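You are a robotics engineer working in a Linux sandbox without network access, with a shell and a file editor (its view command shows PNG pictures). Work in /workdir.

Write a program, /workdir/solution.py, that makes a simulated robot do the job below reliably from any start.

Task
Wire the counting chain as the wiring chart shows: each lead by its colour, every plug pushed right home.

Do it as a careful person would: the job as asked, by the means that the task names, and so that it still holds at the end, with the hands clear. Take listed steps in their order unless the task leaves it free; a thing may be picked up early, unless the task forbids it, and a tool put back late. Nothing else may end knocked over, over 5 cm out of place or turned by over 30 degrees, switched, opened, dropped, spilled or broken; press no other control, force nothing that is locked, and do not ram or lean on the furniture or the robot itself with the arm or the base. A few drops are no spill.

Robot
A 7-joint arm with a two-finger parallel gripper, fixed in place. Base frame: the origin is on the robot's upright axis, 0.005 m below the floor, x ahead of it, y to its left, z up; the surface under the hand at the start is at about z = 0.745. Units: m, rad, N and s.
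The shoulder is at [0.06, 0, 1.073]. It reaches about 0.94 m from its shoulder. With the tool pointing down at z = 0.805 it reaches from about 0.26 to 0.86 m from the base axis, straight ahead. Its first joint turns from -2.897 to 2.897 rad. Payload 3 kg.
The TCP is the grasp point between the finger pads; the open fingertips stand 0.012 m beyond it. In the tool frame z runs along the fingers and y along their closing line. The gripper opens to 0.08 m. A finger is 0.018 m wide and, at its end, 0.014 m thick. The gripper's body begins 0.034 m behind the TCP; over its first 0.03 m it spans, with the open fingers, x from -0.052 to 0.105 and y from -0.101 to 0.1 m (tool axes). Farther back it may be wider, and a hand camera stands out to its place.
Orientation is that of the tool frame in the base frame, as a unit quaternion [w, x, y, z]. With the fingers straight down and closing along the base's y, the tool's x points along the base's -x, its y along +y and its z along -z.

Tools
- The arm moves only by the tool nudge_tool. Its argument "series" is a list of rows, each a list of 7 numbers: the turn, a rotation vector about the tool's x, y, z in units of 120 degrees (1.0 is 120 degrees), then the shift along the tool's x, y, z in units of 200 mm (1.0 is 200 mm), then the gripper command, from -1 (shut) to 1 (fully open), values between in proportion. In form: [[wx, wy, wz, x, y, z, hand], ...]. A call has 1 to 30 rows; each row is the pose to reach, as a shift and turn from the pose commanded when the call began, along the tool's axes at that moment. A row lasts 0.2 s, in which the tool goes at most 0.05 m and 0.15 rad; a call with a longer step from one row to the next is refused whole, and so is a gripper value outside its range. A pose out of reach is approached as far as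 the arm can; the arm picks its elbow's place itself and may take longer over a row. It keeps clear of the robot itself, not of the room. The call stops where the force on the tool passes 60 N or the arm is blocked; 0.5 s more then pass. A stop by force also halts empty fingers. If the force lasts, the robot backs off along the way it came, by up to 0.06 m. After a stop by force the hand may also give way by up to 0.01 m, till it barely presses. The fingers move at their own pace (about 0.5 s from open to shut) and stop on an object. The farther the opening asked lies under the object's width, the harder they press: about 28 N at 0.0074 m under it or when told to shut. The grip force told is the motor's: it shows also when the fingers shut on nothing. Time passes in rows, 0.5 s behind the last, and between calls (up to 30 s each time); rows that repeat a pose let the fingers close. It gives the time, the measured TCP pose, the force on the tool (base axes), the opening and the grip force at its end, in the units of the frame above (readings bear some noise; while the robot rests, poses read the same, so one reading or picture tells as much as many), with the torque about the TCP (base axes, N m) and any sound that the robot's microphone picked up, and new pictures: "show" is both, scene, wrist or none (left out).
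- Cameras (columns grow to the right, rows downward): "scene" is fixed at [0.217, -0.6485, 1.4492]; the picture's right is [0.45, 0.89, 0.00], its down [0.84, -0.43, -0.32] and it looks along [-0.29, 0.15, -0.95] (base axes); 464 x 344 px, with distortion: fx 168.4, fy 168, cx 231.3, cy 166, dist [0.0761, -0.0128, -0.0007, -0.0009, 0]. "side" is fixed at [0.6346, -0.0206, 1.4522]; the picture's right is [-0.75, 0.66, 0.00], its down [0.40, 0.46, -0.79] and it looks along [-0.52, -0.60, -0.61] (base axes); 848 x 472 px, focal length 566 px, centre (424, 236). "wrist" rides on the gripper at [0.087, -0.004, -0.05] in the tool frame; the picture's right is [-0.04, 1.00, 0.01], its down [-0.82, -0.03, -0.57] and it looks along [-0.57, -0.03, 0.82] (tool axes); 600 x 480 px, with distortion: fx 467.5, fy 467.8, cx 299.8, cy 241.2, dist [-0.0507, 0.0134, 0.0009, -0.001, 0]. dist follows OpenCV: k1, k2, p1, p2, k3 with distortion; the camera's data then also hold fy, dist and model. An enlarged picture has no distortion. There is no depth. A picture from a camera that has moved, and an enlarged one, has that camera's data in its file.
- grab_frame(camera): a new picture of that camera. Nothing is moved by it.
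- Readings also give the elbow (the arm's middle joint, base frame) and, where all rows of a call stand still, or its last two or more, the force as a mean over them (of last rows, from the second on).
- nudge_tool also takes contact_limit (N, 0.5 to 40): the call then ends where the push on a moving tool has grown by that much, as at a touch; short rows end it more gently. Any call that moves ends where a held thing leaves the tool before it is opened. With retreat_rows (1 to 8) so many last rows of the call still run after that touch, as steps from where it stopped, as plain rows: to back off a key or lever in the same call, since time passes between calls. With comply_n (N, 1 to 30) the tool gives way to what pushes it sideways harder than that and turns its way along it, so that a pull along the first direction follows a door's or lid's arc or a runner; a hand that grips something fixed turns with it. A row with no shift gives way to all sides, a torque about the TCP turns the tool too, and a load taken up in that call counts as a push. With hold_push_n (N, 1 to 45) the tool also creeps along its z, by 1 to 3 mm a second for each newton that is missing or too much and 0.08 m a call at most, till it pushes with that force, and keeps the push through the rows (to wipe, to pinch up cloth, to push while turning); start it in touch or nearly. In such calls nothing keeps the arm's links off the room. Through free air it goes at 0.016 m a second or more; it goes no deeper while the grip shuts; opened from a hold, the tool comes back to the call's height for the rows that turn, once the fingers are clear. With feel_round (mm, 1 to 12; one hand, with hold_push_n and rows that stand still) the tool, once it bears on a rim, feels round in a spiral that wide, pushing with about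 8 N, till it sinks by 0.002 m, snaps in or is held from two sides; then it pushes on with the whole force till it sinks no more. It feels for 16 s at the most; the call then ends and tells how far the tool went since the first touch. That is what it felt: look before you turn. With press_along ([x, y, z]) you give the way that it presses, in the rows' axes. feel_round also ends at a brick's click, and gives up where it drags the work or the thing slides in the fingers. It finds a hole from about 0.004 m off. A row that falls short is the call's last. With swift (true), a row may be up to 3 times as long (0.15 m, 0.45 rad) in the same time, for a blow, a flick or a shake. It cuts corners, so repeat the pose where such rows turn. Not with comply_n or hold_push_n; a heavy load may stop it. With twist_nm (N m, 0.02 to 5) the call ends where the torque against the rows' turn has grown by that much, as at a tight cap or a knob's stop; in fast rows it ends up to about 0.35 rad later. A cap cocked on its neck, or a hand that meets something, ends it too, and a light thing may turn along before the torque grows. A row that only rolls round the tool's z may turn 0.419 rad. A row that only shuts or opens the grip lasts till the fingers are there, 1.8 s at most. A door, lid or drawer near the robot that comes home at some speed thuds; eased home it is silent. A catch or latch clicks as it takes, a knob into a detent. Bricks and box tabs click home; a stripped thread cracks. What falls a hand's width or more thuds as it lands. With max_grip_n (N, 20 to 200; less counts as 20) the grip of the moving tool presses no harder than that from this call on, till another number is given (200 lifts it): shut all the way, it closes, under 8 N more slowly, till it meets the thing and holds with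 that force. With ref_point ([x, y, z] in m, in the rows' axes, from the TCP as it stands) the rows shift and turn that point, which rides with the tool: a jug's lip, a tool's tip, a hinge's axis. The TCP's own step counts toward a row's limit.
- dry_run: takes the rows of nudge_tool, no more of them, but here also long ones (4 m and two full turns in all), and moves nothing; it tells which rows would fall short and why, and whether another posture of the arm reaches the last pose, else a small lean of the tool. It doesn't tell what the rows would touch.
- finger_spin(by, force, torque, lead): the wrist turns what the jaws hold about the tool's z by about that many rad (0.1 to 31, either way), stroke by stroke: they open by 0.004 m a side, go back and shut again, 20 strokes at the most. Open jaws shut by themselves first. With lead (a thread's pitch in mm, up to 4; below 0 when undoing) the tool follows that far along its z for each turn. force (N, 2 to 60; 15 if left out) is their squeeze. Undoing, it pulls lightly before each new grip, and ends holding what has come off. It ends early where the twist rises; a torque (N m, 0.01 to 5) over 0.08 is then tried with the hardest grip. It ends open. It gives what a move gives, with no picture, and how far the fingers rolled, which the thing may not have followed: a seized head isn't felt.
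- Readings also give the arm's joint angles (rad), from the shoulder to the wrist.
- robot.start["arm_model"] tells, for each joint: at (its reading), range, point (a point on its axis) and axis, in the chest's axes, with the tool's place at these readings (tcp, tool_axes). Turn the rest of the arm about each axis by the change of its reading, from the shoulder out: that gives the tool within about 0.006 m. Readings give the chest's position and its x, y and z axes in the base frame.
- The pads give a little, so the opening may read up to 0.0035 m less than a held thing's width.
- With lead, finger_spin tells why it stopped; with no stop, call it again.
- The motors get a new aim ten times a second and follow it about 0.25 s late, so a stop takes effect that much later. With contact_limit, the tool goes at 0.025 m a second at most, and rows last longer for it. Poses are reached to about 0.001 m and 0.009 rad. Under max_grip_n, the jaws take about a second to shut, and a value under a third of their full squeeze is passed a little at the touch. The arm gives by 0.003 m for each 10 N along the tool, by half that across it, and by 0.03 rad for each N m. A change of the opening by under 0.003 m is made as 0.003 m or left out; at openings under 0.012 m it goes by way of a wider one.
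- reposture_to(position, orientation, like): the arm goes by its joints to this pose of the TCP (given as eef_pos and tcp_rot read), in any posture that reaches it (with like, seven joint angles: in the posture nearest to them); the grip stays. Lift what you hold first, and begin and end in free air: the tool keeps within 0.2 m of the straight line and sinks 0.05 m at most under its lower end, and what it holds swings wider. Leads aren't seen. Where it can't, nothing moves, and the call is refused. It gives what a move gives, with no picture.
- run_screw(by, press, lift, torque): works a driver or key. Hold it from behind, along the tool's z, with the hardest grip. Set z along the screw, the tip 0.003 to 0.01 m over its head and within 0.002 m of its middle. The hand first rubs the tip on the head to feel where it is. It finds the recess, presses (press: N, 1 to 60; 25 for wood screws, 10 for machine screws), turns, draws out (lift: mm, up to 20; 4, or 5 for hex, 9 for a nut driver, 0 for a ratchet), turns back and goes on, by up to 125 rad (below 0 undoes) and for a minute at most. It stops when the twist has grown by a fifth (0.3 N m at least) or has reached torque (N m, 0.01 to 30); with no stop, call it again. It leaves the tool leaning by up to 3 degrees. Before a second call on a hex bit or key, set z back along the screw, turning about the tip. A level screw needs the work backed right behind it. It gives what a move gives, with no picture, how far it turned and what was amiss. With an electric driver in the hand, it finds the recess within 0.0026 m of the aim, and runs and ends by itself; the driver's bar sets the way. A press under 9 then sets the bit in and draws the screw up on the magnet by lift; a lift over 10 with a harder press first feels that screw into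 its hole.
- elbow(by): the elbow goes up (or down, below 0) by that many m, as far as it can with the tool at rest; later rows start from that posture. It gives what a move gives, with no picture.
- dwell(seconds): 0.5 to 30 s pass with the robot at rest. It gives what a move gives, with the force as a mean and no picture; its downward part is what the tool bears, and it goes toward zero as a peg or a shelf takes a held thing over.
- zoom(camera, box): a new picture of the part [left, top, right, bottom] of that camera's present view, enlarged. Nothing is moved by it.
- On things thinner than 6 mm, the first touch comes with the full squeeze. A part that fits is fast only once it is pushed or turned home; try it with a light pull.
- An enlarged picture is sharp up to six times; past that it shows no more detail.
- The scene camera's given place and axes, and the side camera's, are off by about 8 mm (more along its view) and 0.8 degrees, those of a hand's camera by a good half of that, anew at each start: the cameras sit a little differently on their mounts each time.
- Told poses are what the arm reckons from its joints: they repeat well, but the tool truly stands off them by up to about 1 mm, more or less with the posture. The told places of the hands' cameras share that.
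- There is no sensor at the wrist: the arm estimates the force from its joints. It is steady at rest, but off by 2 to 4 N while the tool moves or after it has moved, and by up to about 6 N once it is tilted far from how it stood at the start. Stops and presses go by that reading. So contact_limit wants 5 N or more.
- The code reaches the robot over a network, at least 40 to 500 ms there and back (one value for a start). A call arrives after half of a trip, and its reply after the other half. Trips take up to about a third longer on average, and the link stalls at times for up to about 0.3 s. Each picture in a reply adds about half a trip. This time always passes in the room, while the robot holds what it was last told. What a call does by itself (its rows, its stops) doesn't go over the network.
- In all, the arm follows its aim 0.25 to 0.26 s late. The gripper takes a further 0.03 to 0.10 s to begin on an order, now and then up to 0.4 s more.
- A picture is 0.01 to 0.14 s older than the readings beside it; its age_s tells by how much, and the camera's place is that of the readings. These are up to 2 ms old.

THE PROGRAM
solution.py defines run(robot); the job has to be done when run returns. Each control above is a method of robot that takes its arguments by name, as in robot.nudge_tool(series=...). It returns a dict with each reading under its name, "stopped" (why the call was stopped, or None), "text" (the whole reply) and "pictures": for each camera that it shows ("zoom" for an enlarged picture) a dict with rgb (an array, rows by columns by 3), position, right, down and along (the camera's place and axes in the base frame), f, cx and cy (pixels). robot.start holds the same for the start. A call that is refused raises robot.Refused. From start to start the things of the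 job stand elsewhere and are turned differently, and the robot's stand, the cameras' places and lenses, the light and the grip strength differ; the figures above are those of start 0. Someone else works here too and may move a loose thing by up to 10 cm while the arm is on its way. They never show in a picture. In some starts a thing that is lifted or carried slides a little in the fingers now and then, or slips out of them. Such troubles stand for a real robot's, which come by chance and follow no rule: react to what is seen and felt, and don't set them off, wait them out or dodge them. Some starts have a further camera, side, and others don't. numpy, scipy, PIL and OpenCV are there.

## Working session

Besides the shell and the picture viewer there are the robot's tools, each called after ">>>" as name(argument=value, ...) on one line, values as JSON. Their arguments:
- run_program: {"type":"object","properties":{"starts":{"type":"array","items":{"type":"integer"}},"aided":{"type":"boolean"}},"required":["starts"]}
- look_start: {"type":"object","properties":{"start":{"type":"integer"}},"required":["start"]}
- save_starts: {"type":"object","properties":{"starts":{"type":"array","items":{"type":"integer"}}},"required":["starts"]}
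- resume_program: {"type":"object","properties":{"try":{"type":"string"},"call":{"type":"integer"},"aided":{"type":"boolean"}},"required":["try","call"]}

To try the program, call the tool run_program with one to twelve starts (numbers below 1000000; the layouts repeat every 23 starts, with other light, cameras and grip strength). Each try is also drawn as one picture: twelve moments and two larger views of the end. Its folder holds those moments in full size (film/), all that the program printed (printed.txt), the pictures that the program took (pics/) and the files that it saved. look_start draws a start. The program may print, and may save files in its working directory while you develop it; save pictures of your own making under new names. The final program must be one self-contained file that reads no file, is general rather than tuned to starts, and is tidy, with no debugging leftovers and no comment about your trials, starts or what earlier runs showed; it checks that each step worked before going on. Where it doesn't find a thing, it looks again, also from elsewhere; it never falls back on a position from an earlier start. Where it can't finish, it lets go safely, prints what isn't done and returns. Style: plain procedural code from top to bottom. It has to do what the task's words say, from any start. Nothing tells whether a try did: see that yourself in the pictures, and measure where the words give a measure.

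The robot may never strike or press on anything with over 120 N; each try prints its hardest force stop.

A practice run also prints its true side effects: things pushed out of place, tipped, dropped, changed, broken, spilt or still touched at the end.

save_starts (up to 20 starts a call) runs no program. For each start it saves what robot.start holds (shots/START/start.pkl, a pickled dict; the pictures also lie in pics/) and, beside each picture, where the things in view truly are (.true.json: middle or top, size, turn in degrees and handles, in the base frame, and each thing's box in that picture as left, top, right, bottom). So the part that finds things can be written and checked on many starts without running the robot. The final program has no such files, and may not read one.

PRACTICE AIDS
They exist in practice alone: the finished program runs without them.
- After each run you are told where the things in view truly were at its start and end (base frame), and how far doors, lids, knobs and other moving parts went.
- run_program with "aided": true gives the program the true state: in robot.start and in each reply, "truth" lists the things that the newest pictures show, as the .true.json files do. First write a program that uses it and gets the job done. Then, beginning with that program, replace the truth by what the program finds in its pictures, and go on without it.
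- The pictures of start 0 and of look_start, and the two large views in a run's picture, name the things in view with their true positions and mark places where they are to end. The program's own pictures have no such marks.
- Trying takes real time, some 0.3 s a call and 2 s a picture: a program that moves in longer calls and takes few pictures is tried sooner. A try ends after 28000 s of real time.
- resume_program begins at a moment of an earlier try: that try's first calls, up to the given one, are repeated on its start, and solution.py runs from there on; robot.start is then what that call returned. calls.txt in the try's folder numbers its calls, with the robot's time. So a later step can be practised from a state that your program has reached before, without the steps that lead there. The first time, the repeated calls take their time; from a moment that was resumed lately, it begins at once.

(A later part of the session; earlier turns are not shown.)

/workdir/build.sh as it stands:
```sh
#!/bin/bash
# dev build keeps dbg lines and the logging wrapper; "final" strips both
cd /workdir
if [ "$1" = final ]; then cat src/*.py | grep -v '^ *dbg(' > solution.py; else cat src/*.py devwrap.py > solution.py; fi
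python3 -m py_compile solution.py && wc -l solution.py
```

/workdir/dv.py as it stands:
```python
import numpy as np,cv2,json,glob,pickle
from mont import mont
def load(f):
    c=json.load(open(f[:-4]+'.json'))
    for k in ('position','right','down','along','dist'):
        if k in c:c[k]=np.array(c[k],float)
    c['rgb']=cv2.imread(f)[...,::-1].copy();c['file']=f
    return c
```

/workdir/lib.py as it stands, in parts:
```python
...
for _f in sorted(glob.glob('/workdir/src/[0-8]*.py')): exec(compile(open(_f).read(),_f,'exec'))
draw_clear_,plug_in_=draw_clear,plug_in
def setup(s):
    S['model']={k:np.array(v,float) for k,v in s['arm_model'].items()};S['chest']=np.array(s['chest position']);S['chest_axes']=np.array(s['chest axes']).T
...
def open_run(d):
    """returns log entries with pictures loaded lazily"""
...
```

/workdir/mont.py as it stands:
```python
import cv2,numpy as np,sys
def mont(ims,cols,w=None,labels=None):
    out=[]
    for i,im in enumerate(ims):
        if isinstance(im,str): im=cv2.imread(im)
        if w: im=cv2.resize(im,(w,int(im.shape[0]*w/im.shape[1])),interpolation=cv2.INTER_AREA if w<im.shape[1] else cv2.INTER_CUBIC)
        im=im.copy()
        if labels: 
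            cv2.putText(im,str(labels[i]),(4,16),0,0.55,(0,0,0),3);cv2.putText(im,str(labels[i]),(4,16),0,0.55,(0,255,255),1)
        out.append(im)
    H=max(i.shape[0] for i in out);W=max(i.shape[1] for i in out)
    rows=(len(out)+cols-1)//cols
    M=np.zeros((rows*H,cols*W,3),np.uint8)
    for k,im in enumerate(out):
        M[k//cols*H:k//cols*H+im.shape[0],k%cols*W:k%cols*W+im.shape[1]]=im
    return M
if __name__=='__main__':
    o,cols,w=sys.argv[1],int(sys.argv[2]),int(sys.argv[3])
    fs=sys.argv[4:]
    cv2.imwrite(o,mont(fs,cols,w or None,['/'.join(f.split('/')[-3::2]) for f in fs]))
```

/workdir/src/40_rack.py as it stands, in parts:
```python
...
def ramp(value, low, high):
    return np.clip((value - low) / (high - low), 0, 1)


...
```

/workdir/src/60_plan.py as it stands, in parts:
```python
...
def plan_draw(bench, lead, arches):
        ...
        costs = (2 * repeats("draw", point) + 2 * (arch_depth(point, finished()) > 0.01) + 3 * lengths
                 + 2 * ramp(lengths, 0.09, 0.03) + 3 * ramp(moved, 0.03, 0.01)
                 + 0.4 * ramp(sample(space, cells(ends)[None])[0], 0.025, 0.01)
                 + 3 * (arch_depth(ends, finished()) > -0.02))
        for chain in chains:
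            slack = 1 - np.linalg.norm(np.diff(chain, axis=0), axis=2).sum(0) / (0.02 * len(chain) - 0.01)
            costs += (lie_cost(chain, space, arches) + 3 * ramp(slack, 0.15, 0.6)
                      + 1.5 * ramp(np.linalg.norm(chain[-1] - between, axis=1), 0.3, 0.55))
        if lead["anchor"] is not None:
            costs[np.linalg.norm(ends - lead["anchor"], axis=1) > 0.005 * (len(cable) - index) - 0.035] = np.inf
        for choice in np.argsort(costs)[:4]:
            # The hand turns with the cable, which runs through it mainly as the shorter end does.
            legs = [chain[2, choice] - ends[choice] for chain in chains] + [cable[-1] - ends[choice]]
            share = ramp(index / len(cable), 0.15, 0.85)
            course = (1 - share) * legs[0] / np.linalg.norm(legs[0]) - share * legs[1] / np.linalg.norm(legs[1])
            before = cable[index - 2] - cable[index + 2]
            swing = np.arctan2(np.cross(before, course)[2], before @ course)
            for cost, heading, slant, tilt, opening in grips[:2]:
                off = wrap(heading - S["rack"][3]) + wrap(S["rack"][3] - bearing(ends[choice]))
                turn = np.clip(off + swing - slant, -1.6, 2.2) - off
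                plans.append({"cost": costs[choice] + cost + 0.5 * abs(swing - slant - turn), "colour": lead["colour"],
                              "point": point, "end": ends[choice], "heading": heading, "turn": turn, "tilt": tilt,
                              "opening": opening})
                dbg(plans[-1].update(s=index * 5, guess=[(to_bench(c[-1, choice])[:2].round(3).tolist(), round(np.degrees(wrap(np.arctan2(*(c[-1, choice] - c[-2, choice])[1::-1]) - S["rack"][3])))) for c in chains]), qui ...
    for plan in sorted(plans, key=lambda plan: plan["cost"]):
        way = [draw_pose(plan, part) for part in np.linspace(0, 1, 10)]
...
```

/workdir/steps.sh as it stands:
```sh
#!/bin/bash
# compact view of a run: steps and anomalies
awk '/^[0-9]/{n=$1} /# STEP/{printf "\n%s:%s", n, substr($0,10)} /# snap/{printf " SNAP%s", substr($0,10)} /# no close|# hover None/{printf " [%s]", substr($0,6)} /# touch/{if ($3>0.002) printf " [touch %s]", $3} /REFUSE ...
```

View /workdir/v/a.png

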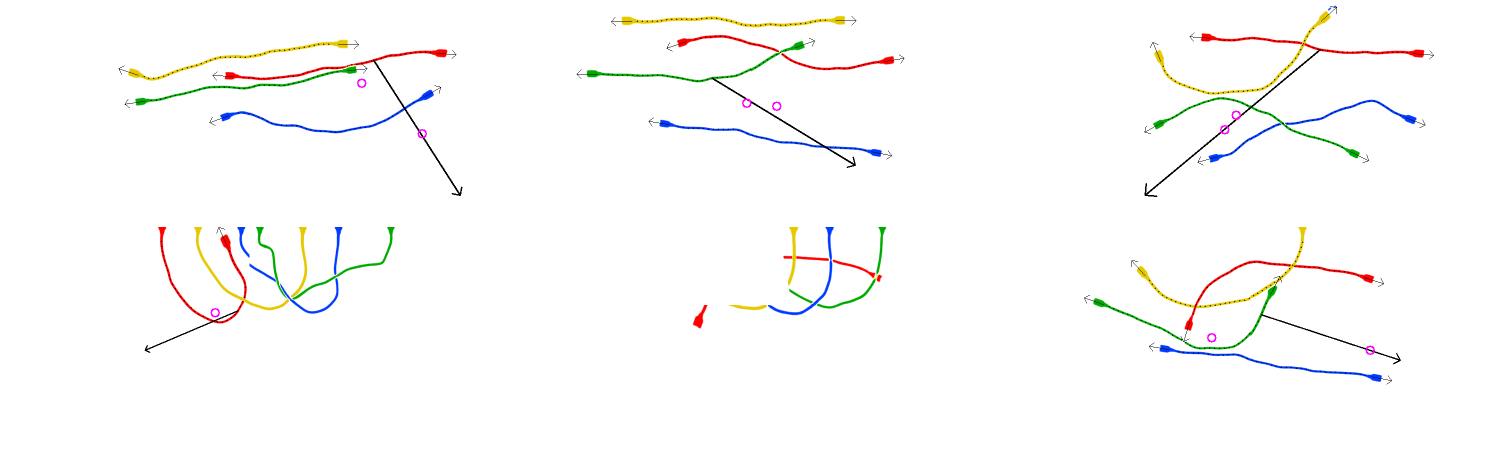

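```bash
cd /workdir && cat > sub.py <<'E'
def sub(f,a,b):
    import glob
    f=glob.glob(f'/workdir/src/{f}*')[0] if f[0].isdigit() else f
    s=open(f).read();assert s.count(a)==1,(f,a,s.count(a));open(f,'w').write(s.replace(a,b))
E
python3 - <<'E'
from sub import sub
sub('60','''            # The hand turns with the cable, which runs through it mainly as the shorter end does.
            legs = [chain[2, choice] - ends[choice] for chain in chains] + [cable[-1] - ends[choice]]
            share = ramp(index / len(cable), 0.15, 0.85)
            course = (1 - share) * legs[0] / np.linalg.norm(legs[0]) - share * legs[1] / np.linalg.norm(legs[1])
            before = cable[index - 2] - cable[index + 2]
            swing = np.arctan2(np.cross(before, course)[2], before @ course)
''','''            # The hand turns with the cable's two halves, mainly with the shorter one.
            course = cable[index - 2] - cable[index + 2]
            legs = [chain[2, choice] - ends[choice] for chain in chains] + [cable[-1] - ends[choice]]
            swings = [np.arctan2(np.cross(was, leg)[2], was @ leg) for was, leg in zip((course, -course), legs)]
            swing = np.interp(index / len(cable), (0.15, 0.85), swings)
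''')
sub('60','''        if lead["anchor"] is not None:
            costs[np''','''        if lead["anchor"] is None:
            for one, other in (chains, chains[::-1]):
                costs += 1.5 * ramp(np.linalg.norm(other - one[-2], axis=2).min(0), 0.08, 0.02)
        else:
            costs[np''')
sub('lib.py','\ndraw_clear_,plug_in_=draw_clear,plug_in','')
E
./build.sh
```

```text
1260 solution.py
```

>>> run_program(starts=[22,0,3,9,15,17], aided=true)

```text
start 22: the program ran to its end; ended at 1900 s after 910 calls; force stops 24, the hardest at 521 N; side effects: none; picture: runs/010_start22/film.png
truly, at the start (base frame, m): red lead middle [0.603, 0.009, 0.739]; red plug middle [0.598, 0.233, 0.743], turned -116.0 degrees; red plug middle [0.614, -0.215, 0.743], turned -5.0 degrees; yellow lead middle [0.631, 0.202, 0.739]; yellow plug middle [0.618, 0.421, 0.743], turned -30.0 degrees; yellow plug middle [0.645, -0.022, 0.743], turned 165.0 degrees; blue lead middle [0.494, 0.03, 0.739]; blue plug middle [0.512, 0.246, 0.743], turned -157.0 degrees; blue plug middle [0.539, -0.182, 0.743], turned 31.0 degrees; green lead middle [0.575, 0.189, 0.739]; green plug middle [0.556, 0.413, 0.743], turned -104.0 degrees; green plug middle [0.594, -0.035, 0.743], turned 0.0 degrees
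truly, at the end (base frame, m): red lead middle [0.69, 0.318, 0.783]; red plug middle [0.752, 0.444, 0.781], turned -91.0 degrees; red plug middle [0.747, 0.348, 0.781], turned 50.0 degrees; yellow lead middle [0.629, 0.178, 0.755]; yellow plug middle [0.743, 0.282, 0.781], turned -85.0 degrees; yellow plug middle [0.729, 0.059, 0.781], turned 158.0 degrees; blue lead middle [0.678, 0.116, 0.787]; blue plug middle [0.738, 0.203, 0.781], turned -94.0 degrees; blue plug middle [0.725, -0.007, 0.781], turned -94.0 degrees; green lead middle [0.668, 0.063, 0.781]; green plug middle [0.734, 0.138, 0.781], turned -94.0 degrees; green plug middle [0.719, -0.104, 0.781], turned -134.0 degrees

start 0: the program ran to its end; ended at 1156 s after 578 calls; force stops 0; side effects: none; picture: runs/010_start0/film.png
truly, at the start (base frame, m): red lead middle [0.113, -0.612, 0.748]; red plug middle [0.331, -0.614, 0.752], turned 136.0 degrees; red plug middle [-0.106, -0.614, 0.752], turned 100.0 degrees; yellow lead middle [0.219, -0.669, 0.748]; yellow plug middle [0.444, -0.653, 0.752], turned -94.0 degrees; yellow plug middle [-0.005, -0.686, 0.752], turned -115.0 degrees; blue lead middle [0.131, -0.441, 0.748]; blue plug middle [0.355, -0.456, 0.752], turned 71.0 degrees; blue plug middle [-0.094, -0.425, 0.752], turned -99.0 degrees; green lead middle [0.283, -0.564, 0.748]; green plug middle [0.505, -0.544, 0.752], turned -125.0 degrees; green plug middle [0.074, -0.633, 0.752], turned -157.0 degrees
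truly, at the end (base frame, m): red lead middle [0.388, -0.58, 0.769]; red plug middle [0.463, -0.685, 0.79], turned -114.0 degrees; red plug middle [0.366, -0.692, 0.79], turned 15.0 degrees; yellow lead middle [0.17, -0.598, 0.771]; yellow plug middle [0.3, -0.696, 0.79], turned 157.0 degrees; yellow plug middle [0.077, -0.711, 0.79], turned 180.0 degrees; blue lead middle [0.117, -0.6, 0.768]; blue plug middle [0.222, -0.702, 0.79], turned -141.0 degrees; blue plug middle [0.011, -0.716, 0.79], turned -175.0 degrees; green lead middle [0.024, -0.611, 0.766]; green plug middle [0.156, -0.706, 0.79], turned -32.0 degrees; green plug middle [-0.086, -0.723, 0.79], turned 32.0 degrees

start 3: the program ran to its end; ended at 1763 s after 832 calls; force stops 1, the hardest at 60 N; side effects: none; picture: runs/010_start3/film.png
truly, at the start (base frame, m): red lead middle [0.665, 0.011, 0.751]; red plug middle [0.706, 0.232, 0.756], turned 1.0 degrees; red plug middle [0.625, -0.211, 0.756], turned -173.0 degrees; yellow lead middle [0.625, 0.149, 0.752]; yellow plug middle [0.687, 0.32, 0.756], turned -74.0 degrees; yellow plug middle [0.724, -0.03, 0.756], turned -49.0 degrees; blue lead middle [0.514, 0.028, 0.752]; blue plug middle [0.461, 0.242, 0.756], turned 3.0 degrees; blue plug middle [0.493, -0.18, 0.756], turned 161.0 degrees; green lead middle [0.533, 0.136, 0.753]; green plug middle [0.537, 0.343, 0.756], turned -158.0 degrees; green plug middle [0.436, -0.061, 0.756], turned -40.0 degrees
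truly, at the end (base frame, m): red lead middle [0.736, 0.411, 0.78]; red plug middle [0.789, 0.398, 0.793], turned -99.0 degrees; red plug middle [0.779, 0.301, 0.794], turned 115.0 degrees; yellow lead middle [0.664, 0.112, 0.766]; yellow plug middle [0.748, 0.013, 0.793], turned -17.0 degrees; yellow plug middle [0.772, 0.236, 0.793], turned 126.0 degrees; blue lead middle [0.642, 0.06, 0.768]; blue plug middle [0.763, 0.157, 0.793], turned -5.0 degrees; blue plug middle [0.741, -0.053, 0.793], turned 161.0 degrees; green lead middle [0.64, -0.009, 0.773]; green plug middle [0.756, 0.091, 0.794], turned 84.0 degrees; green plug middle [0.731, -0.149, 0.793], turned 84.0 degrees

start 9: the program ran to its end; ended at 1119 s after 520 calls; force stops 0; side effects: none; picture: runs/010_start9/film.png
truly, at the start (base frame, m): red lead middle [0.58, 0.107, 0.745]; red plug middle [0.61, 0.318, 0.749], turned -46.0 degrees; red plug middle [0.606, -0.116, 0.749], turned -159.0 degrees; yellow lead middle [0.705, 0.149, 0.745]; yellow plug middle [0.631, 0.338, 0.749], turned -115.0 degrees; yellow plug middle [0.644, -0.054, 0.749], turned -36.0 degrees; blue lead middle [0.556, 0.259, 0.746]; blue plug middle [0.605, 0.472, 0.749], turned 179.0 degrees; blue plug middle [0.521, 0.045, 0.749], turned -159.0 degrees; green lead middle [0.567, 0.349, 0.745]; green plug middle [0.599, 0.571, 0.749], turned -103.0 degrees; green plug middle [0.554, 0.127, 0.749], turned -19.0 degrees
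truly, at the end (base frame, m): red lead middle [0.666, 0.381, 0.778]; red plug middle [0.671, 0.235, 0.749], turned 161.0 degrees; red plug middle [0.737, 0.401, 0.787], turned -87.0 degrees; yellow lead middle [0.637, 0.229, 0.767]; yellow plug middle [0.747, 0.111, 0.787], turned 92.0 degrees; yellow plug middle [0.74, 0.335, 0.787], turned 92.0 degrees; blue lead middle [0.643, 0.141, 0.771]; blue plug middle [0.742, 0.256, 0.787], turned -111.0 degrees; blue plug middle [0.749, 0.046, 0.787], turned 92.0 degrees; green lead middle [0.642, 0.073, 0.765]; green plug middle [0.744, 0.19, 0.787], turned 30.0 degrees; green plug middle [0.752, -0.051, 0.788], turned -89.0 degrees
Not done: the red lead isn't in HV SUPPLY OUT.

start 15: the program ran to its end; ended at 1778 s after 908 calls; force stops 0; side effects: none; picture: runs/010_start15/film.png
truly, at the start (base frame, m): red lead middle [0.55, 0.138, 0.736]; red plug middle [0.527, 0.349, 0.738], turned -34.0 degrees; red plug middle [0.596, -0.069, 0.738], turned -24.0 degrees; yellow lead middle [0.665, 0.189, 0.734]; yellow plug middle [0.637, 0.405, 0.738], turned -17.0 degrees; yellow plug middle [0.739, -0.021, 0.738], turned -160.0 degrees; blue lead middle [0.498, 0.286, 0.734]; blue plug middle [0.439, 0.502, 0.738], turned -58.0 degrees; blue plug middle [0.557, 0.069, 0.738], turned -74.0 degrees; green lead middle [0.518, 0.109, 0.735]; green plug middle [0.549, 0.308, 0.738], turned -46.0 degrees; green plug middle [0.508, -0.113, 0.738], turned -177.0 degrees
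truly, at the end (base frame, m): red lead middle [0.473, -0.1, 0.735]; red plug middle [0.482, 0.115, 0.738], turned -90.0 degrees; red plug middle [0.411, -0.305, 0.738], turned 141.0 degrees; yellow lead middle [0.594, 0.121, 0.735]; yellow plug middle [0.462, 0.058, 0.738], turned -57.0 degrees; yellow plug middle [0.506, 0.074, 0.738], turned -72.0 degrees; blue lead middle [0.579, -0.078, 0.741]; blue plug middle [0.396, -0.071, 0.738], turned -130.0 degrees; blue plug middle [0.742, -0.153, 0.738], turned 28.0 degrees; green lead middle [0.635, 0.049, 0.752]; green plug middle [0.733, 0.163, 0.776], turned 34.0 degrees; green plug middle [0.743, -0.079, 0.775], turned 142.0 degrees
Not done: the red lead isn't in HV SUPPLY OUT.
Not done: the red lead isn't in DETECTOR HV.
Not done: the yellow lead isn't in DETECTOR SIGNAL.
Not done: the yellow lead isn't in AMPLIFIER IN.
Not done: the blue lead isn't in ANALYSER IN.
Not done: the blue lead isn't in AMPLIFIER OUT.

start 17: the program ran to its end; ended at 881 s after 466 calls; force stops 0; side effects: none; picture: runs/010_start17/film.png
truly, at the start (base frame, m): red lead middle [0.07, -0.578, 0.748]; red plug middle [0.278, -0.541, 0.751], turned -69.0 degrees; red plug middle [-0.105, -0.704, 0.751], turned -25.0 degrees; yellow lead middle [0.154, -0.575, 0.748]; yellow plug middle [0.373, -0.58, 0.751], turned -173.0 degrees; yellow plug middle [-0.046, -0.628, 0.751], turned 120.0 degrees; blue lead middle [0.081, -0.521, 0.749]; blue plug middle [0.256, -0.481, 0.752], turned -114.0 degrees; blue plug middle [-0.116, -0.543, 0.751], turned 130.0 degrees; green lead middle [0.336, -0.571, 0.748]; green plug middle [0.543, -0.489, 0.751], turned 134.0 degrees; green plug middle [0.134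, -0.665, 0.751], turned 130.0 degrees
truly, at the end (base frame, m): red lead middle [0.401, -0.575, 0.769]; red plug middle [0.493, -0.677, 0.789], turned -173.0 degrees; red plug middle [0.397, -0.688, 0.789], turned -174.0 degrees; yellow lead middle [0.204, -0.601, 0.765]; yellow plug middle [0.331, -0.695, 0.789], turned 6.0 degrees; yellow plug middle [0.109, -0.718, 0.789], turned 6.0 degrees; blue lead middle [0.133, -0.604, 0.766]; blue plug middle [0.253, -0.703, 0.789], turned -80.0 degrees; blue plug middle [0.043, -0.724, 0.789], turned 160.0 degrees; green lead middle [0.052, -0.624, 0.781]; green plug middle [-0.053, -0.734, 0.789], turned -174.0 degrees; green plug middle [0.187, -0.709, 0.789], turned -175.0 degrees
```

```bash
cd /workdir; for s in 22 9 0; do ./steps.sh runs/010_start$s | sed 's/stopped: the force on the tool passed its limit at//g; s/(the readings are from after the[a-z ]*//g' | cut -c1-420; done; python3 story.py runs/010_start22 runs/010_start9
```

```text
33: red draw 6.4 s 115 [0.247, 0.12] [0.42, 0.39] head -74 69 tilt 0.0 open 14 [w 2.7]
55: yellow draw 1.2 s 205 [-0.015, 0.114] [0.06, 0.31] head 91 27 tilt 0.0 open 14 [w 3.0]
76: yellow 5 SNAP [-0.4, -0.4, 28.0] 24
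109: yellow draw 1.3 s 100 [-0.023, 0.254] [0.09, 0.29] head 92 -5 tilt 0.0 open 14 [w 2.7]
130: yellow draw 0.3 s 40 [0.032, 0.286] [0.12, 0.31] head 81 -7 tilt 0.0 open 14 [w 3.0]
151: yellow draw 0.6 s 205 [0.175, 0.203] [0.09, 0.17] head 16 11 tilt 0.0 open 14 [w 2.7]
172: yellow 2 [REFUSED] SNAP [-1.2, 0.7, 27.5] 22
209: green draw 4.1 s 280 [-0.042, 0.226] [-0.0, 0.31] head 89 -28 tilt 0.0 open 14 [w 3.0]
230: blue 6 SNAP [0.2, 0.3, 27.0] 21
264: red draw 3.6 s 175 [0.315, 0.353] [0.36, 0.15] head 47 17 tilt 0.0 open 14 [w 3.0]
286: red draw 4.6 s 190 [0.348, 0.166] [0.42, 0.35] head -98 33 tilt 0.0 open 21 [w 2.7]
307: blue draw 3.1 s 235 [0.202, 0.186] [0.15, 0.11] head -6 5 tilt 0.0 open 14 [w 2.7]
328: blue draw 0.3 s 25 [-0.037, 0.293] [0.06, 0.27] head -50 -21 tilt 0.0 open 14 [w 2.7]
349: blue 3 SNAP [-1.0, -0.5, 27.7] 21
389: green 7 SNAP [-0.2, -0.3, 26.3] 20
423: green 4 SNAP [-0.4, -0.2, 28.7] 19
457: red 1 [461 STOP  521 N ] [463 STOP  67 N ] [465 STOP  71 N ] SNAP [-1.4, 0.1, 27.5] 24
500: red draw 6.0 s 40 [0.123, 0.161] [0.03, 0.25] head 64 70 tilt 0.45 open 24 [w 3.5] [draw ended 0.3333] [caught [8.9, -2.5, -6.7]] [caught [6.6, -1.6, -6.9]] [527 STOP  73 N ] [528 STOP  72 N ] [529 STOP  74 N ] [530 STOP  90 N ] [531 STOP  91 N ] [532 STOP  85 N ] [533 STOP  97 N ] [534 STOP  88 N ] [missing] [535 STOP  98 N ] [536 STOP  92 N ] [537 STOP  74 N ] [538 STOP  94 N ] [539 STOP  88 N ] [540 STOP  86 
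552: red draw 4.6 s 25 [0.065, 0.156] [-0.06, 0.25] head 67 59 tilt 0.45 open 24 [w 2.7]
575: red 0 [miss 36.4 21] SNAP [-1.3, 0.5, 17.0] 38 [0 [0.1, 1.9]] [1 [-0.5, 2.2]] [felt 0.0132] [2 [-0.1, 2.4]] [felt 0.0132] [3 [0.5, 4.9]] [felt 0.0135] [4 [-0.6, 3.0]] [felt 0.0132] [5 [0.1, 2.4]] [felt 0.0132] [712 STOP stopped in row 3: the force on the tool passed its limit at 60 N (the readings are from af] [6 None] [felt 0.0] [7 [-0.6, 2.4]] [felt 0.0132]
752: blue draw 0.4 s 25 [-0.052, 0.268] [0.06, 0.27] head 36 -107 tilt 0.0 open 14 [w 2.7] [767 heard: thud | stops so far: 24]
772: blue 6 SNAP [0.3, -0.8, 27.9] 22 [0 [0.8, 1.6]] [1 [0.3, 2.1]] [felt 0.0132] [2 [0.1, 2.1]] [felt 0.0132] [3 [-0.1, 2.5]] [felt 0.0132] [4 [-0.1, 2.1]] [felt 0.0132] [5 [0.2, 2.0]] [6 [-0.5, 2.8]] [felt 0.0138] [7 [-0.0, 1.8]]
real time 2439 cpu 45

30: yellow draw 7.2 s 100 [0.161, 0.048] [-0.09, 0.39] head 23 94 tilt 0.45 open 24 [w 2.6]
51: blue draw 2.3 s 250 [0.004, 0.235] [0.27, 0.31] head 72 -124 tilt 0.0 open 14 [w 2.6] [missing]
81: red draw 4.1 s 250 [0.165, 0.183] [0.24, 0.23] head -83 80 tilt 0.0 open 14 [w 2.8] [missing]
111: red draw 6.4 s 280 [0.154, 0.238] [-0.03, 0.31] head 65 -102 tilt 0.45 open 19 [w 3.4]
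134: yellow draw 3.5 s 250 [-0.1, 0.342] [0.3, 0.23] head 5 -26 tilt 0.0 open 14 [w 2.6] [missing]
164: yellow draw 4.3 s 100 [0.291, 0.238] [0.06, 0.33] head -56 136 tilt 0.0 open 14 [touch 0.0037] [w 0.0]
178: yellow draw 3.9 s 130 [0.313, 0.227] [0.39, 0.35] head -34 -65 tilt 0.0 open 14 [w 2.8]
198: green 4 SNAP [-0.4, 0.4, 27.2] 23
230: green draw 0.4 s 25 [0.102, 0.224] [0.03, 0.31] head -66 23 tilt 0.0 open 14 [w 2.8]
250: green 7 SNAP [-0.1, -0.8, 26.6] 23
285: red 1 SNAP [-0.1, -0.3, 28.0] 18
319: blue draw 2.5 s 280 [-0.109, 0.228] [0.18, 0.35] head 54 -143 tilt 0.0 open 14 [w 3.0]
340: blue 6 [REFUSED] [REFUSED] [REFUSED] SNAP [0.2, 0.2, 27.0] 26
376: blue 3 SNAP [0.2, 0.1, 26.6] 24
410: yellow 2 SNAP [-0.0, -0.6, 26.4] 22
444: yellow draw 5.1 s 70 [0.149, 0.168] [0.03, 0.27] head 86 40 tilt 0.45 open 14 [w 4.3] [draw ended 0.3333]
467: yellow 5 SNAP [0.1, -0.2, 27.3] 25 [1 [-0.4, 1.6]] [2 [0.2, 1.4]] [3 [-0.1, 1.6]] [4 [0.3, 1.9]] [5 [0.1, 1.8]] [6 [-0.0, 1.4]] [7 [-0.7, 1.6]]
real time 1578 cpu 48

30: yellow draw 5.3 s 145 [0.014, 0.05] [-0.21, 0.33] head 20 64 tilt 0.45 open 68 [w 3.3]
51: red draw 3.6 s 100 [0.128, 0.14] [-0.03, 0.29] head -76 2 tilt 0.0 open 14 [w 2.9]
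70: green draw 1.1 s 220 [-0.157, 0.204] [0.03, 0.23] head 75 -66 tilt 0.0 open 14 [w 2.6]
90: green 7 SNAP [0.2, -0.2, 27.5] 25
122: green draw 0.3 s 40 [-0.001, 0.192] [0.09, 0.21] head 101 -21 tilt 0.0 open 14 [w 2.8]
142: green 4 SNAP [0.2, -0.3, 27.1] 24
176: blue 3 SNAP [0.2, -0.4, 27.0] 22
210: red draw 4.6 s 130 [-0.04, 0.145] [-0.33, 0.39] head 65 -66 tilt 0.0 open 14 [w 2.8] [missing]
240: blue draw 1.3 s 40 [-0.111, 0.371] [0.06, 0.33] head 7 -84 tilt 0.0 open 14 [w 2.7]
260: blue draw 2.8 s 25 [0.063, 0.369] [0.21, 0.25] head -26 -25 tilt 0.0 open 14 [w 2.8]
280: red draw 0.6 s 175 [-0.035, 0.274] [-0.12, 0.31] head 103 -65 tilt 0.0 open 14 [w 2.8]
300: blue draw 0.5 s 25 [0.151, 0.275] [0.06, 0.35] head 33 89 tilt 0.0 open 14 [w 2.8]
320: blue 6 SNAP [0.3, -0.2, 28.3] 22
356: yellow draw 2.8 s 355 [-0.168, 0.289] [0.12, 0.31] head -66 151 tilt 0.0 open 14 [w 2.8]
375: red 0 SNAP [0.2, -0.3, 27.6] 18
406: red draw 0.6 s 40 [-0.009, 0.177] [-0.09, 0.29] head -52 16 tilt 0.0 open 14 [w 2.8]
426: red 1 SNAP [0.2, 0.1, 28.1] 26
460: yellow 5 SNAP [0.3, -0.7, 26.7] 20
492: yellow 2 [REFUSED] [REFUSED] [REFUSED] [REFUSED] [miss 29.7 18] SNAP [0.8, -0.3, 27.8] 22 [0 [0.5, 1.8]] [1 [0.1, 0.8]] [2 [0.5, 1.1]] [3 [0.3, 1.6]] [4 [0.2, 1.8]] [5 [-0.0, 1.4]] [6 [0.2, 2.6]] [felt 0.0132] [7 [0.0, 1.3]]
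real time 1465 cpu 38
```

View /workdir/v/a.png

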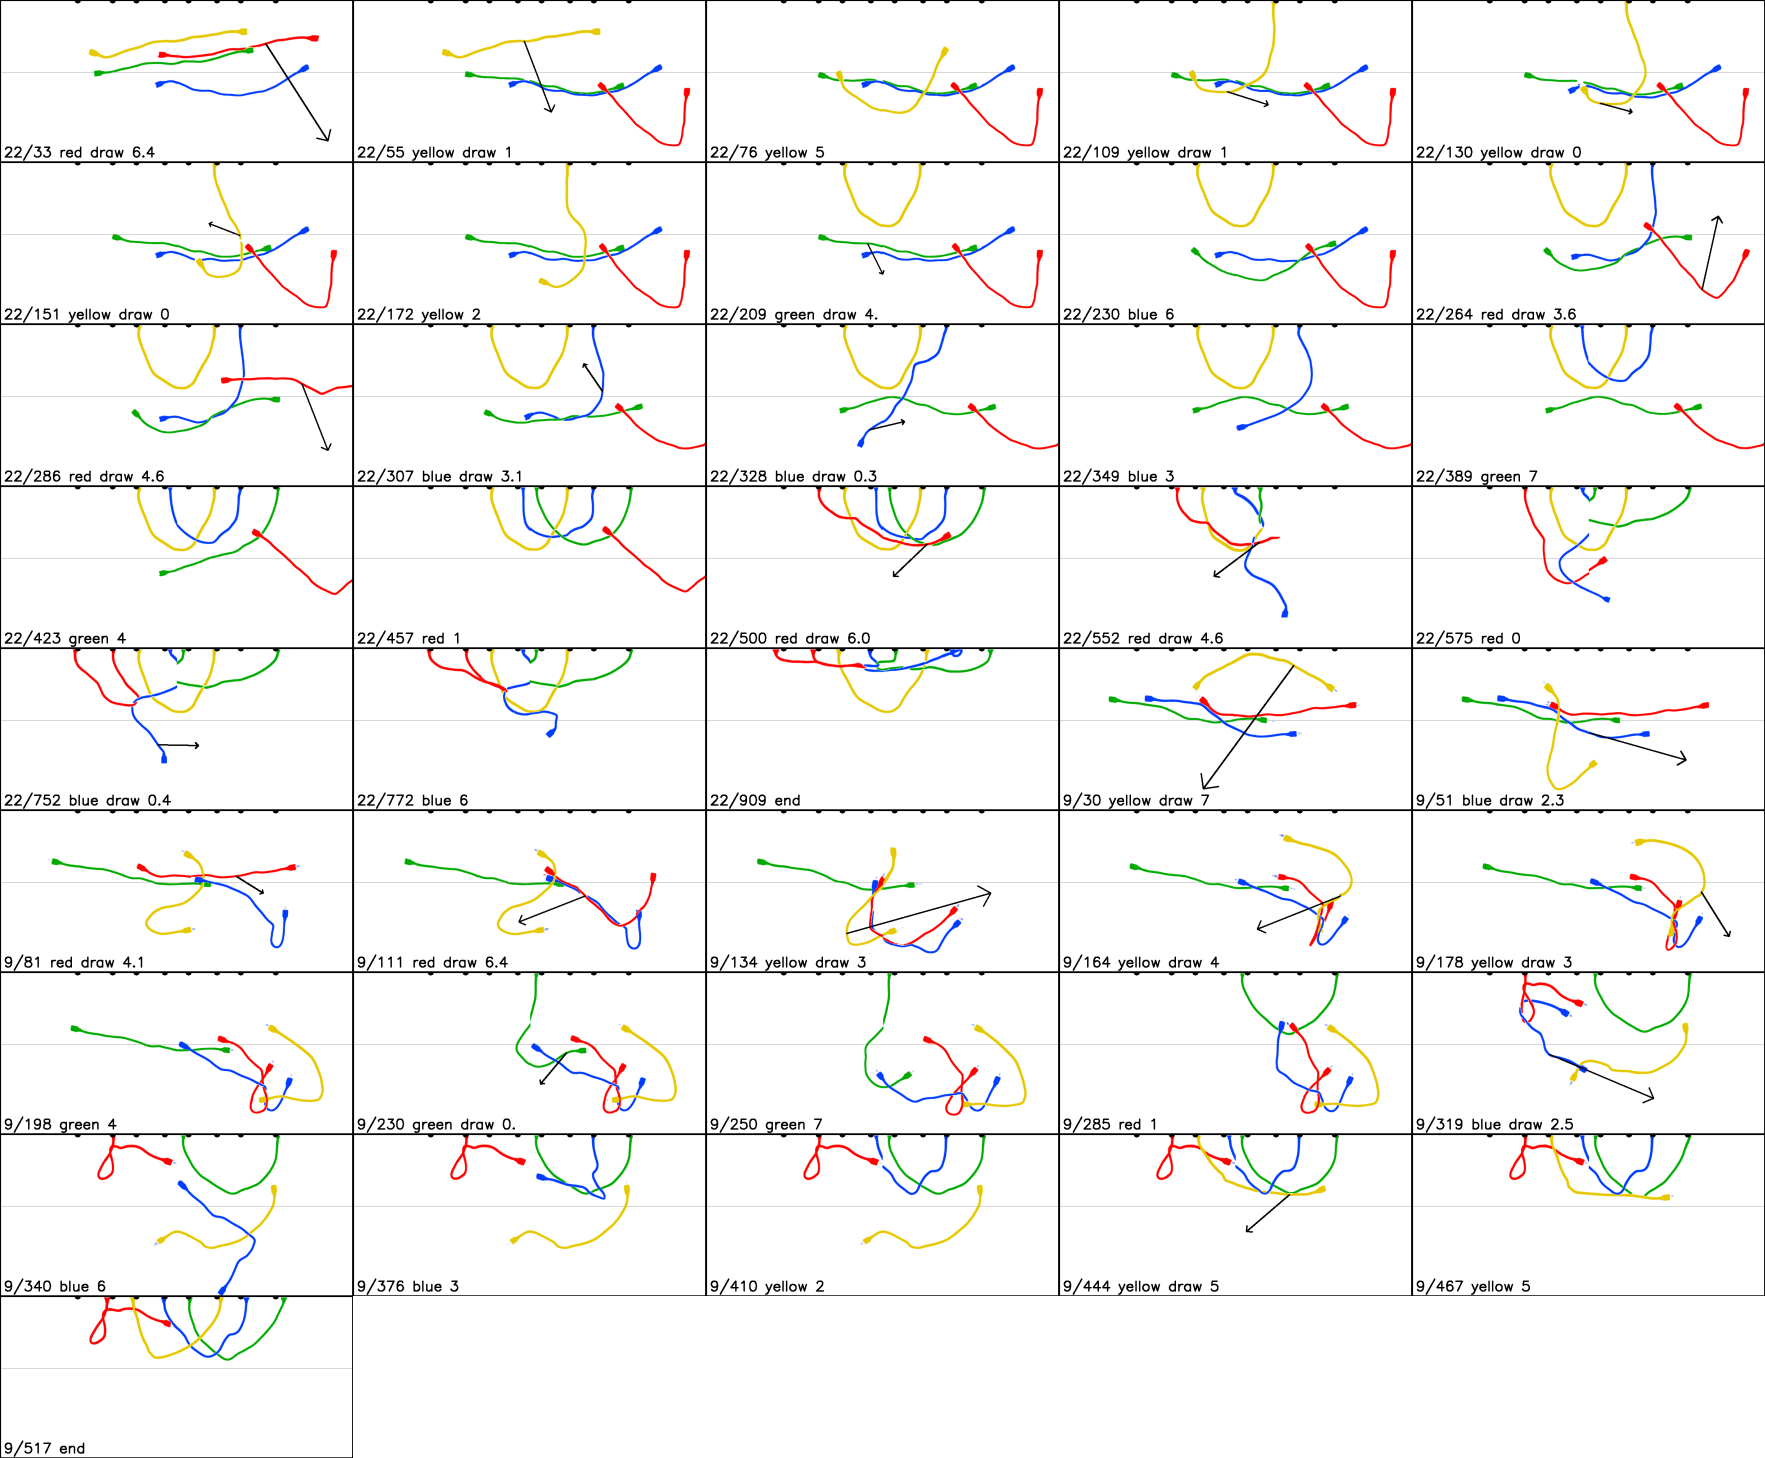

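```bash
cd /workdir && f(){ sed 's/stops so far.*//; s/(the readings.*//; s/stopped in row [0-9]*: the force on the tool changed.*/TOUCH/' | cut -c1-170; }; grep -A9 '^457 ' runs/010_start22/dev.txt | f; grep -A28 '^504 ' runs/010_start22/dev.txt | f; grep -B3 -A2 '^712 ' runs/010_start22/dev.txt | f;  for s in 3 17; do ./steps.sh runs/010_start$s | sed 's/stopped: the force on the tool passed its limit at//g; s/(the readings are from after the[a-z ]*//g; s/ head.*open [0-9]*//' | cut -c1-250; done; python3 - <<'E'
from lib import *
L,pics=open_run('runs/010_start22')
fs=[p['file'] for p in pics if 455<p['call']<470 or 500<p['call']<556];print([p['call'] for p in pics if p['file'] in fs])
os.system('python3 mont.py v/a.jpg 4 450 '+' '.join(fs+sorted(glob.glob('runs/010_start22/film/*'))[-4:]))
E
```

```text
457 grab_ look<overview<survey_table  
   # red (1, True, [0.556, 0.19], -47) (0, True, [0.206, 0.118], 52) len 78 trouble 5.9653 fold 3.4181 block 0 rank 6.312
   # STEP red 1
   # guess None
458 repos travel<look_down_at<pick_up t=993.6 p=[-7.1, 256.4, 367.1] F=[0.2, 0.1, -0.4] w=27.3 dq=0.10 dp=2.2  
459 repos travel<look_down_at<pick_up t=995.9 p=[178.9, 229.7, 298.2] F=[-0.1, 0.4, -1.3] w=27.3 dq=0.02 dp=1.0  
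460 repos travel<look_down_at<pick_up t=998.3 p=[368.0, 203.8, 229.2] F=[0.2, 0.1, 0.3] w=27.3 dq=0.02 dp=0.3  
461 repos travel<look_down_at<pick_up t=1000.0 p=[522.7, 175.2, 174.2] F=[0.4, -1.1, -0.6] w=27.3 dq=0.07 dp=36.9 the force on the tool passed its limit at 521 N 
462 repos travel<look_down_at<pick_up t=1001.5 p=[529.3, 183.8, 165.3] F=[-55.0, -19.3, 10.6] w=27.3 dq=0.11 dp=32.9  
463 repos travel<look_down_at<pick_up t=1002.8 p=[542.3, 193.1, 169.1] F=[6.8, 2.8, 1.6] w=27.3 dq=0.21 dp=38.1 the force on the tool passed its limit at 67 N 
504 repos travel<hover<draw_clear t=1105.4 p=[122.9, 161.9, 160.6] F=[-0.9, -1.4, -1.1] w=27.3 dq=0.04 dp=0.6  
505 nudge line<draw_clear<run t=1106.9 p=[122.9, 162.5, 74.1] F=[0.1, 0.4, -0.6] w=24.3  
506 nudge line<touch_down<draw_clear t=1108.7 p=[123.5, 162.4, 33.0] F=[-1.4, -1.3, -0.3] w=24.3  
507 nudge line<touch_down<draw_clear t=1111.4 p=[123.2, 161.9, 14.4] F=[0.5, 1.6, 4.8] w=24.0  
   # touch -0.0006
508 nudge line<touch_down<draw_clear t=1112.5 p=[123.2, 161.9, 14.4] F=[0.6, 1.0, 0.5] w=24.3  
509 nudge line<grip<draw_clear t=1114.5 p=[123.2, 161.9, 14.5] F=[0.8, 0.9, 0.5] w=3.5  
   # NOTE w 3.5
510 nudge line<haul<draw_clear t=1117.8 p=[122.9, 161.2, 74.8] F=[-0.8, -1.1, -0.8] w=3.5  
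511 nudge line<haul<draw_clear t=1120.0 p=[108.9, 173.8, 74.1] F=[0.9, -5.6, -1.6] w=3.5 TOUCH
512 nudge line<haul<draw_clear t=1121.6 p=[107.1, 175.1, 75.0] F=[2.0, -7.3, -2.0] w=3.5 TOUCH
513 nudge line<haul<draw_clear t=1123.2 p=[106.5, 175.8, 74.5] F=[2.8, -7.5, -3.0] w=3.5 TOUCH
514 nudge line<haul<draw_clear t=1124.7 p=[105.8, 175.9, 75.4] F=[2.3, -7.2, -2.9] w=3.5 TOUCH
515 nudge line<haul<draw_clear t=1126.2 p=[105.8, 176.0, 75.0] F=[2.6, -6.5, -2.2] w=3.5 TOUCH
   # NOTE draw ended 0.3333
516 nudge line<draw_clear<run t=1129.3 p=[105.9, 177.1, 21.0] F=[2.0, -6.4, 1.7] w=3.5  
517 nudge line<grip<draw_clear t=1132.1 p=[106.2, 176.3, 21.6] F=[-0.6, -1.2, -0.0] w=15.7  
518 nudge line<rise<run t=1137.5 p=[106.4, 176.6, 120.7] F=[0.7, -7.2, -4.2] w=16.5 TOUCH
519 nudge line<rise<run t=1139.3 p=[107.1, 174.0, 132.1] F=[1.9, -9.0, -6.7] w=17.3 TOUCH
   # NOTE caught [8.9, -2.5, -6.7]
520 nudge line<rise<run t=1140.7 p=[105.9, 177.5, 122.0] F=[0.0, -5.6, -3.0] w=16.5  
521 nudge line<rise<run t=1142.8 p=[110.6, 154.5, 122.6] F=[-0.5, -1.5, 0.2] w=15.7  
522 nudge line<rise<run t=1145.3 p=[111.9, 154.0, 150.6] F=[0.1, -4.9, -5.6] w=16.2 TOUCH
523 nudge line<rise<run t=1146.9 p=[111.9, 153.0, 154.6] F=[1.2, -6.7, -6.9] w=16.7 TOUCH
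   # NOTE caught [6.6, -1.6, -6.9]
524 nudge line<rise<run t=1148.0 p=[110.9, 154.7, 151.3] F=[0.5, -4.6, -5.5] w=16.5  
525 nudge line<rise<run t=1150.0 p=[114.3, 130.7, 153.2] F=[-0.1, 0.1, 0.1] w=15.7  
526 nudge line<rise<run t=1152.1 p=[114.2, 131.6, 169.2] F=[0.4, -3.4, -5.5] w=16.2 TOUCH
527 repos travel<overview<survey_table t=1153.8 p=[126.7, 153.1, 163.7] F=[-9.0, -21.1, -25.4] w=18.6 dq=0.53 dp=152.2 the force on the tool passed its limit at 73 N 
709 nudge line<press<check_socket t=1505.0 p=[111.8, 24.7, 51.9] F=[0.1, 29.4, 7.3] w=13.5  
710 nudge line<press<check_socket t=1506.7 p=[111.6, 22.0, 51.8] F=[0.8, 29.3, 4.0] w=13.5  
711 nudge line<press<check_socket t=1508.2 p=[111.8, 20.8, 51.6] F=[2.0, 36.7, 4.5] w=13.5  
712 nudge line<press<check_socket t=1509.6 p=[111.5, 18.1, 52.3] F=[1.8, 37.9, 6.1] w=13.5 stopped in row 3: the force on the tool passed its limit at 60 N 
713 nudge line<leave_socket<check_socket t=1510.7 p=[111.5, 18.1, 52.3] F=[-1.5, 5.2, 1.6] w=13.5  
714 nudge line<grip<leave_socket t=1513.0 p=[111.5, 18.1, 52.3] F=[-1.2, 0.7, -0.6] w=26.5  

30: red draw 5.6 s 130 [0.185, 0.105] [-0.27, 0.39] [w 1.9]
50: yellow 5 SNAP [-0.6, -0.1, 28.2] 24 [missing]
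92: yellow draw 0.5 s 145 [-0.084, 0.158] [0.09, 0.19] [w 0.0] [missing]
118: yellow draw 0.5 s 175 [-0.053, 0.152] [0.12, 0.21] [w 0.0] [missing]
144: yellow draw 0.6 s 160 [-0.068, 0.155] [0.12, 0.17] [w 0.0] [missing]
169: yellow draw 0.6 s 205 [-0.023, 0.148] [0.18, 0.15] [w 2.3] [181 STOP stopped in row 6: the held thing left the tool; the commanded pose is now the measured one] [draw ended 0.6667]
189: green draw 2.7 s 265 [0.012, 0.34] [0.33, 0.29] [w 3.0]
209: red draw 4.6 s 205 [0.142, 0.299] [-0.0, 0.23] [w 1.9]
229: red draw 5.2 s 250 [0.007, 0.274] [-0.27, 0.37] [w 2.3]
249: yellow draw 0.6 s 160 [-0.042, 0.164] [0.15, 0.21] [w 1.9]
270: yellow 2 SNAP [-0.6, 0.2, 30.8] 21
304: blue 6 SNAP [-0.5, -0.4, 27.6] 20
337: blue draw 0.4 s 70 [-0.025, 0.275] [0.09, 0.27] [w 2.7]
357: blue 3 SNAP [-0.4, -0.4, 28.8] 25
393: green 7 [REFUSED] [400 STOP stopped in row 9: the force on the tool passed its limit at 60 N (the readings are from af] [REFUSED] [REFUSED] [REFUSED] [REFUSED] [short] [REFUSED] [REFUSED] [REFUSED] [REFUSED] [short] [REFUSED] [REFUSED] [REFUSED]
495: green draw 1.8 s 115 [0.194, 0.118] [0.21, 0.25] [touch 0.0031] [w 0.0] [missing]
520: green draw 0.6 s 145 [0.182, 0.145] [0.18, 0.29] [w 1.9] [taut [6.4, -6.1, -1.7]] [draw ended 0.3333] [missing]
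551: green draw 0.5 s 205 [0.14, 0.191] [0.24, 0.33] [w 1.5] [taut [9.1, -4.5, 1.1]] [draw ended 0.3333] [missing]
581: green draw 0.4 s 175 [0.175, 0.182] [0.18, 0.31] [w 2.3]
602: red 1 SNAP [-0.2, 0.6, 28.0] 22
634: red 0 SNAP [-0.7, -0.3, 27.9] 22
667: green 7 SNAP [-0.1, 0.0, 27.9] 22
699: green 4 SNAP [-0.1, 0.8, 27.6] 19 [0 [0.2, 3.0]] [felt 0.0129] [1 [-0.4, 1.5]] [2 [-0.2, 1.8]] [3 [-0.2, 2.7]] [felt 0.0129] [4 [-0.1, 1.9]] [5 [-0.0, 2.3]] [felt 0.0129] [6 [0.1, 2.1]] [felt 0.0129] [7 [-0.1, 1.9]]
real time 2136 cpu 58

30: green draw 3.0 s 130 [-0.188, 0.152] [0.24, 0.37] [w 2.3]
49: red draw 4.0 s 40 [0.261, 0.084] [-0.0, 0.25] [w 1.9]
69: green draw 3.6 s 55 [0.092, 0.226] [0.21, 0.37] [w 1.9]
89: yellow 2 SNAP [-0.5, 1.1, 27.3] 25
120: yellow 5 SNAP [-0.2, 0.4, 27.2] 25
151: red draw 4.7 s 130 [0.092, 0.326] [-0.03, 0.37] [w 1.9]
171: blue 6 SNAP [0.2, 0.3, 27.5] 25
203: blue 3 SNAP [-0.2, 0.2, 26.9] 23
237: red draw 3.3 s 85 [0.025, 0.382] [0.09, 0.29] [w 2.1]
257: red 0 SNAP [-0.2, 1.1, 27.9] 26
290: green draw 3.0 s 130 [-0.247, 0.194] [0.21, 0.35] [w 1.9]
311: red draw 1.2 s 25 [0.002, 0.222] [-0.09, 0.29] [w 1.7]
331: red 1 SNAP [-0.6, -0.3, 27.7] 26
364: green 7 SNAP [-0.1, 0.1, 27.2] 25
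397: green draw 0.6 s 25 [0.146, 0.204] [0.27, 0.27] [w 2.3]
417: green 4 SNAP [-0.4, 0.1, 28.8] 19 [0 [0.3, 1.7]] [1 [0.4, 1.2]] [2 [0.4, 1.2]] [3 [0.4, 1.2]] [4 [0.9, 1.2]] [5 [0.3, 1.3]] [6 [0.1, 1.3]] [7 [0.1, 1.2]]
real time 1208 cpu 34
[457, 468, 502, 549, 552]
```

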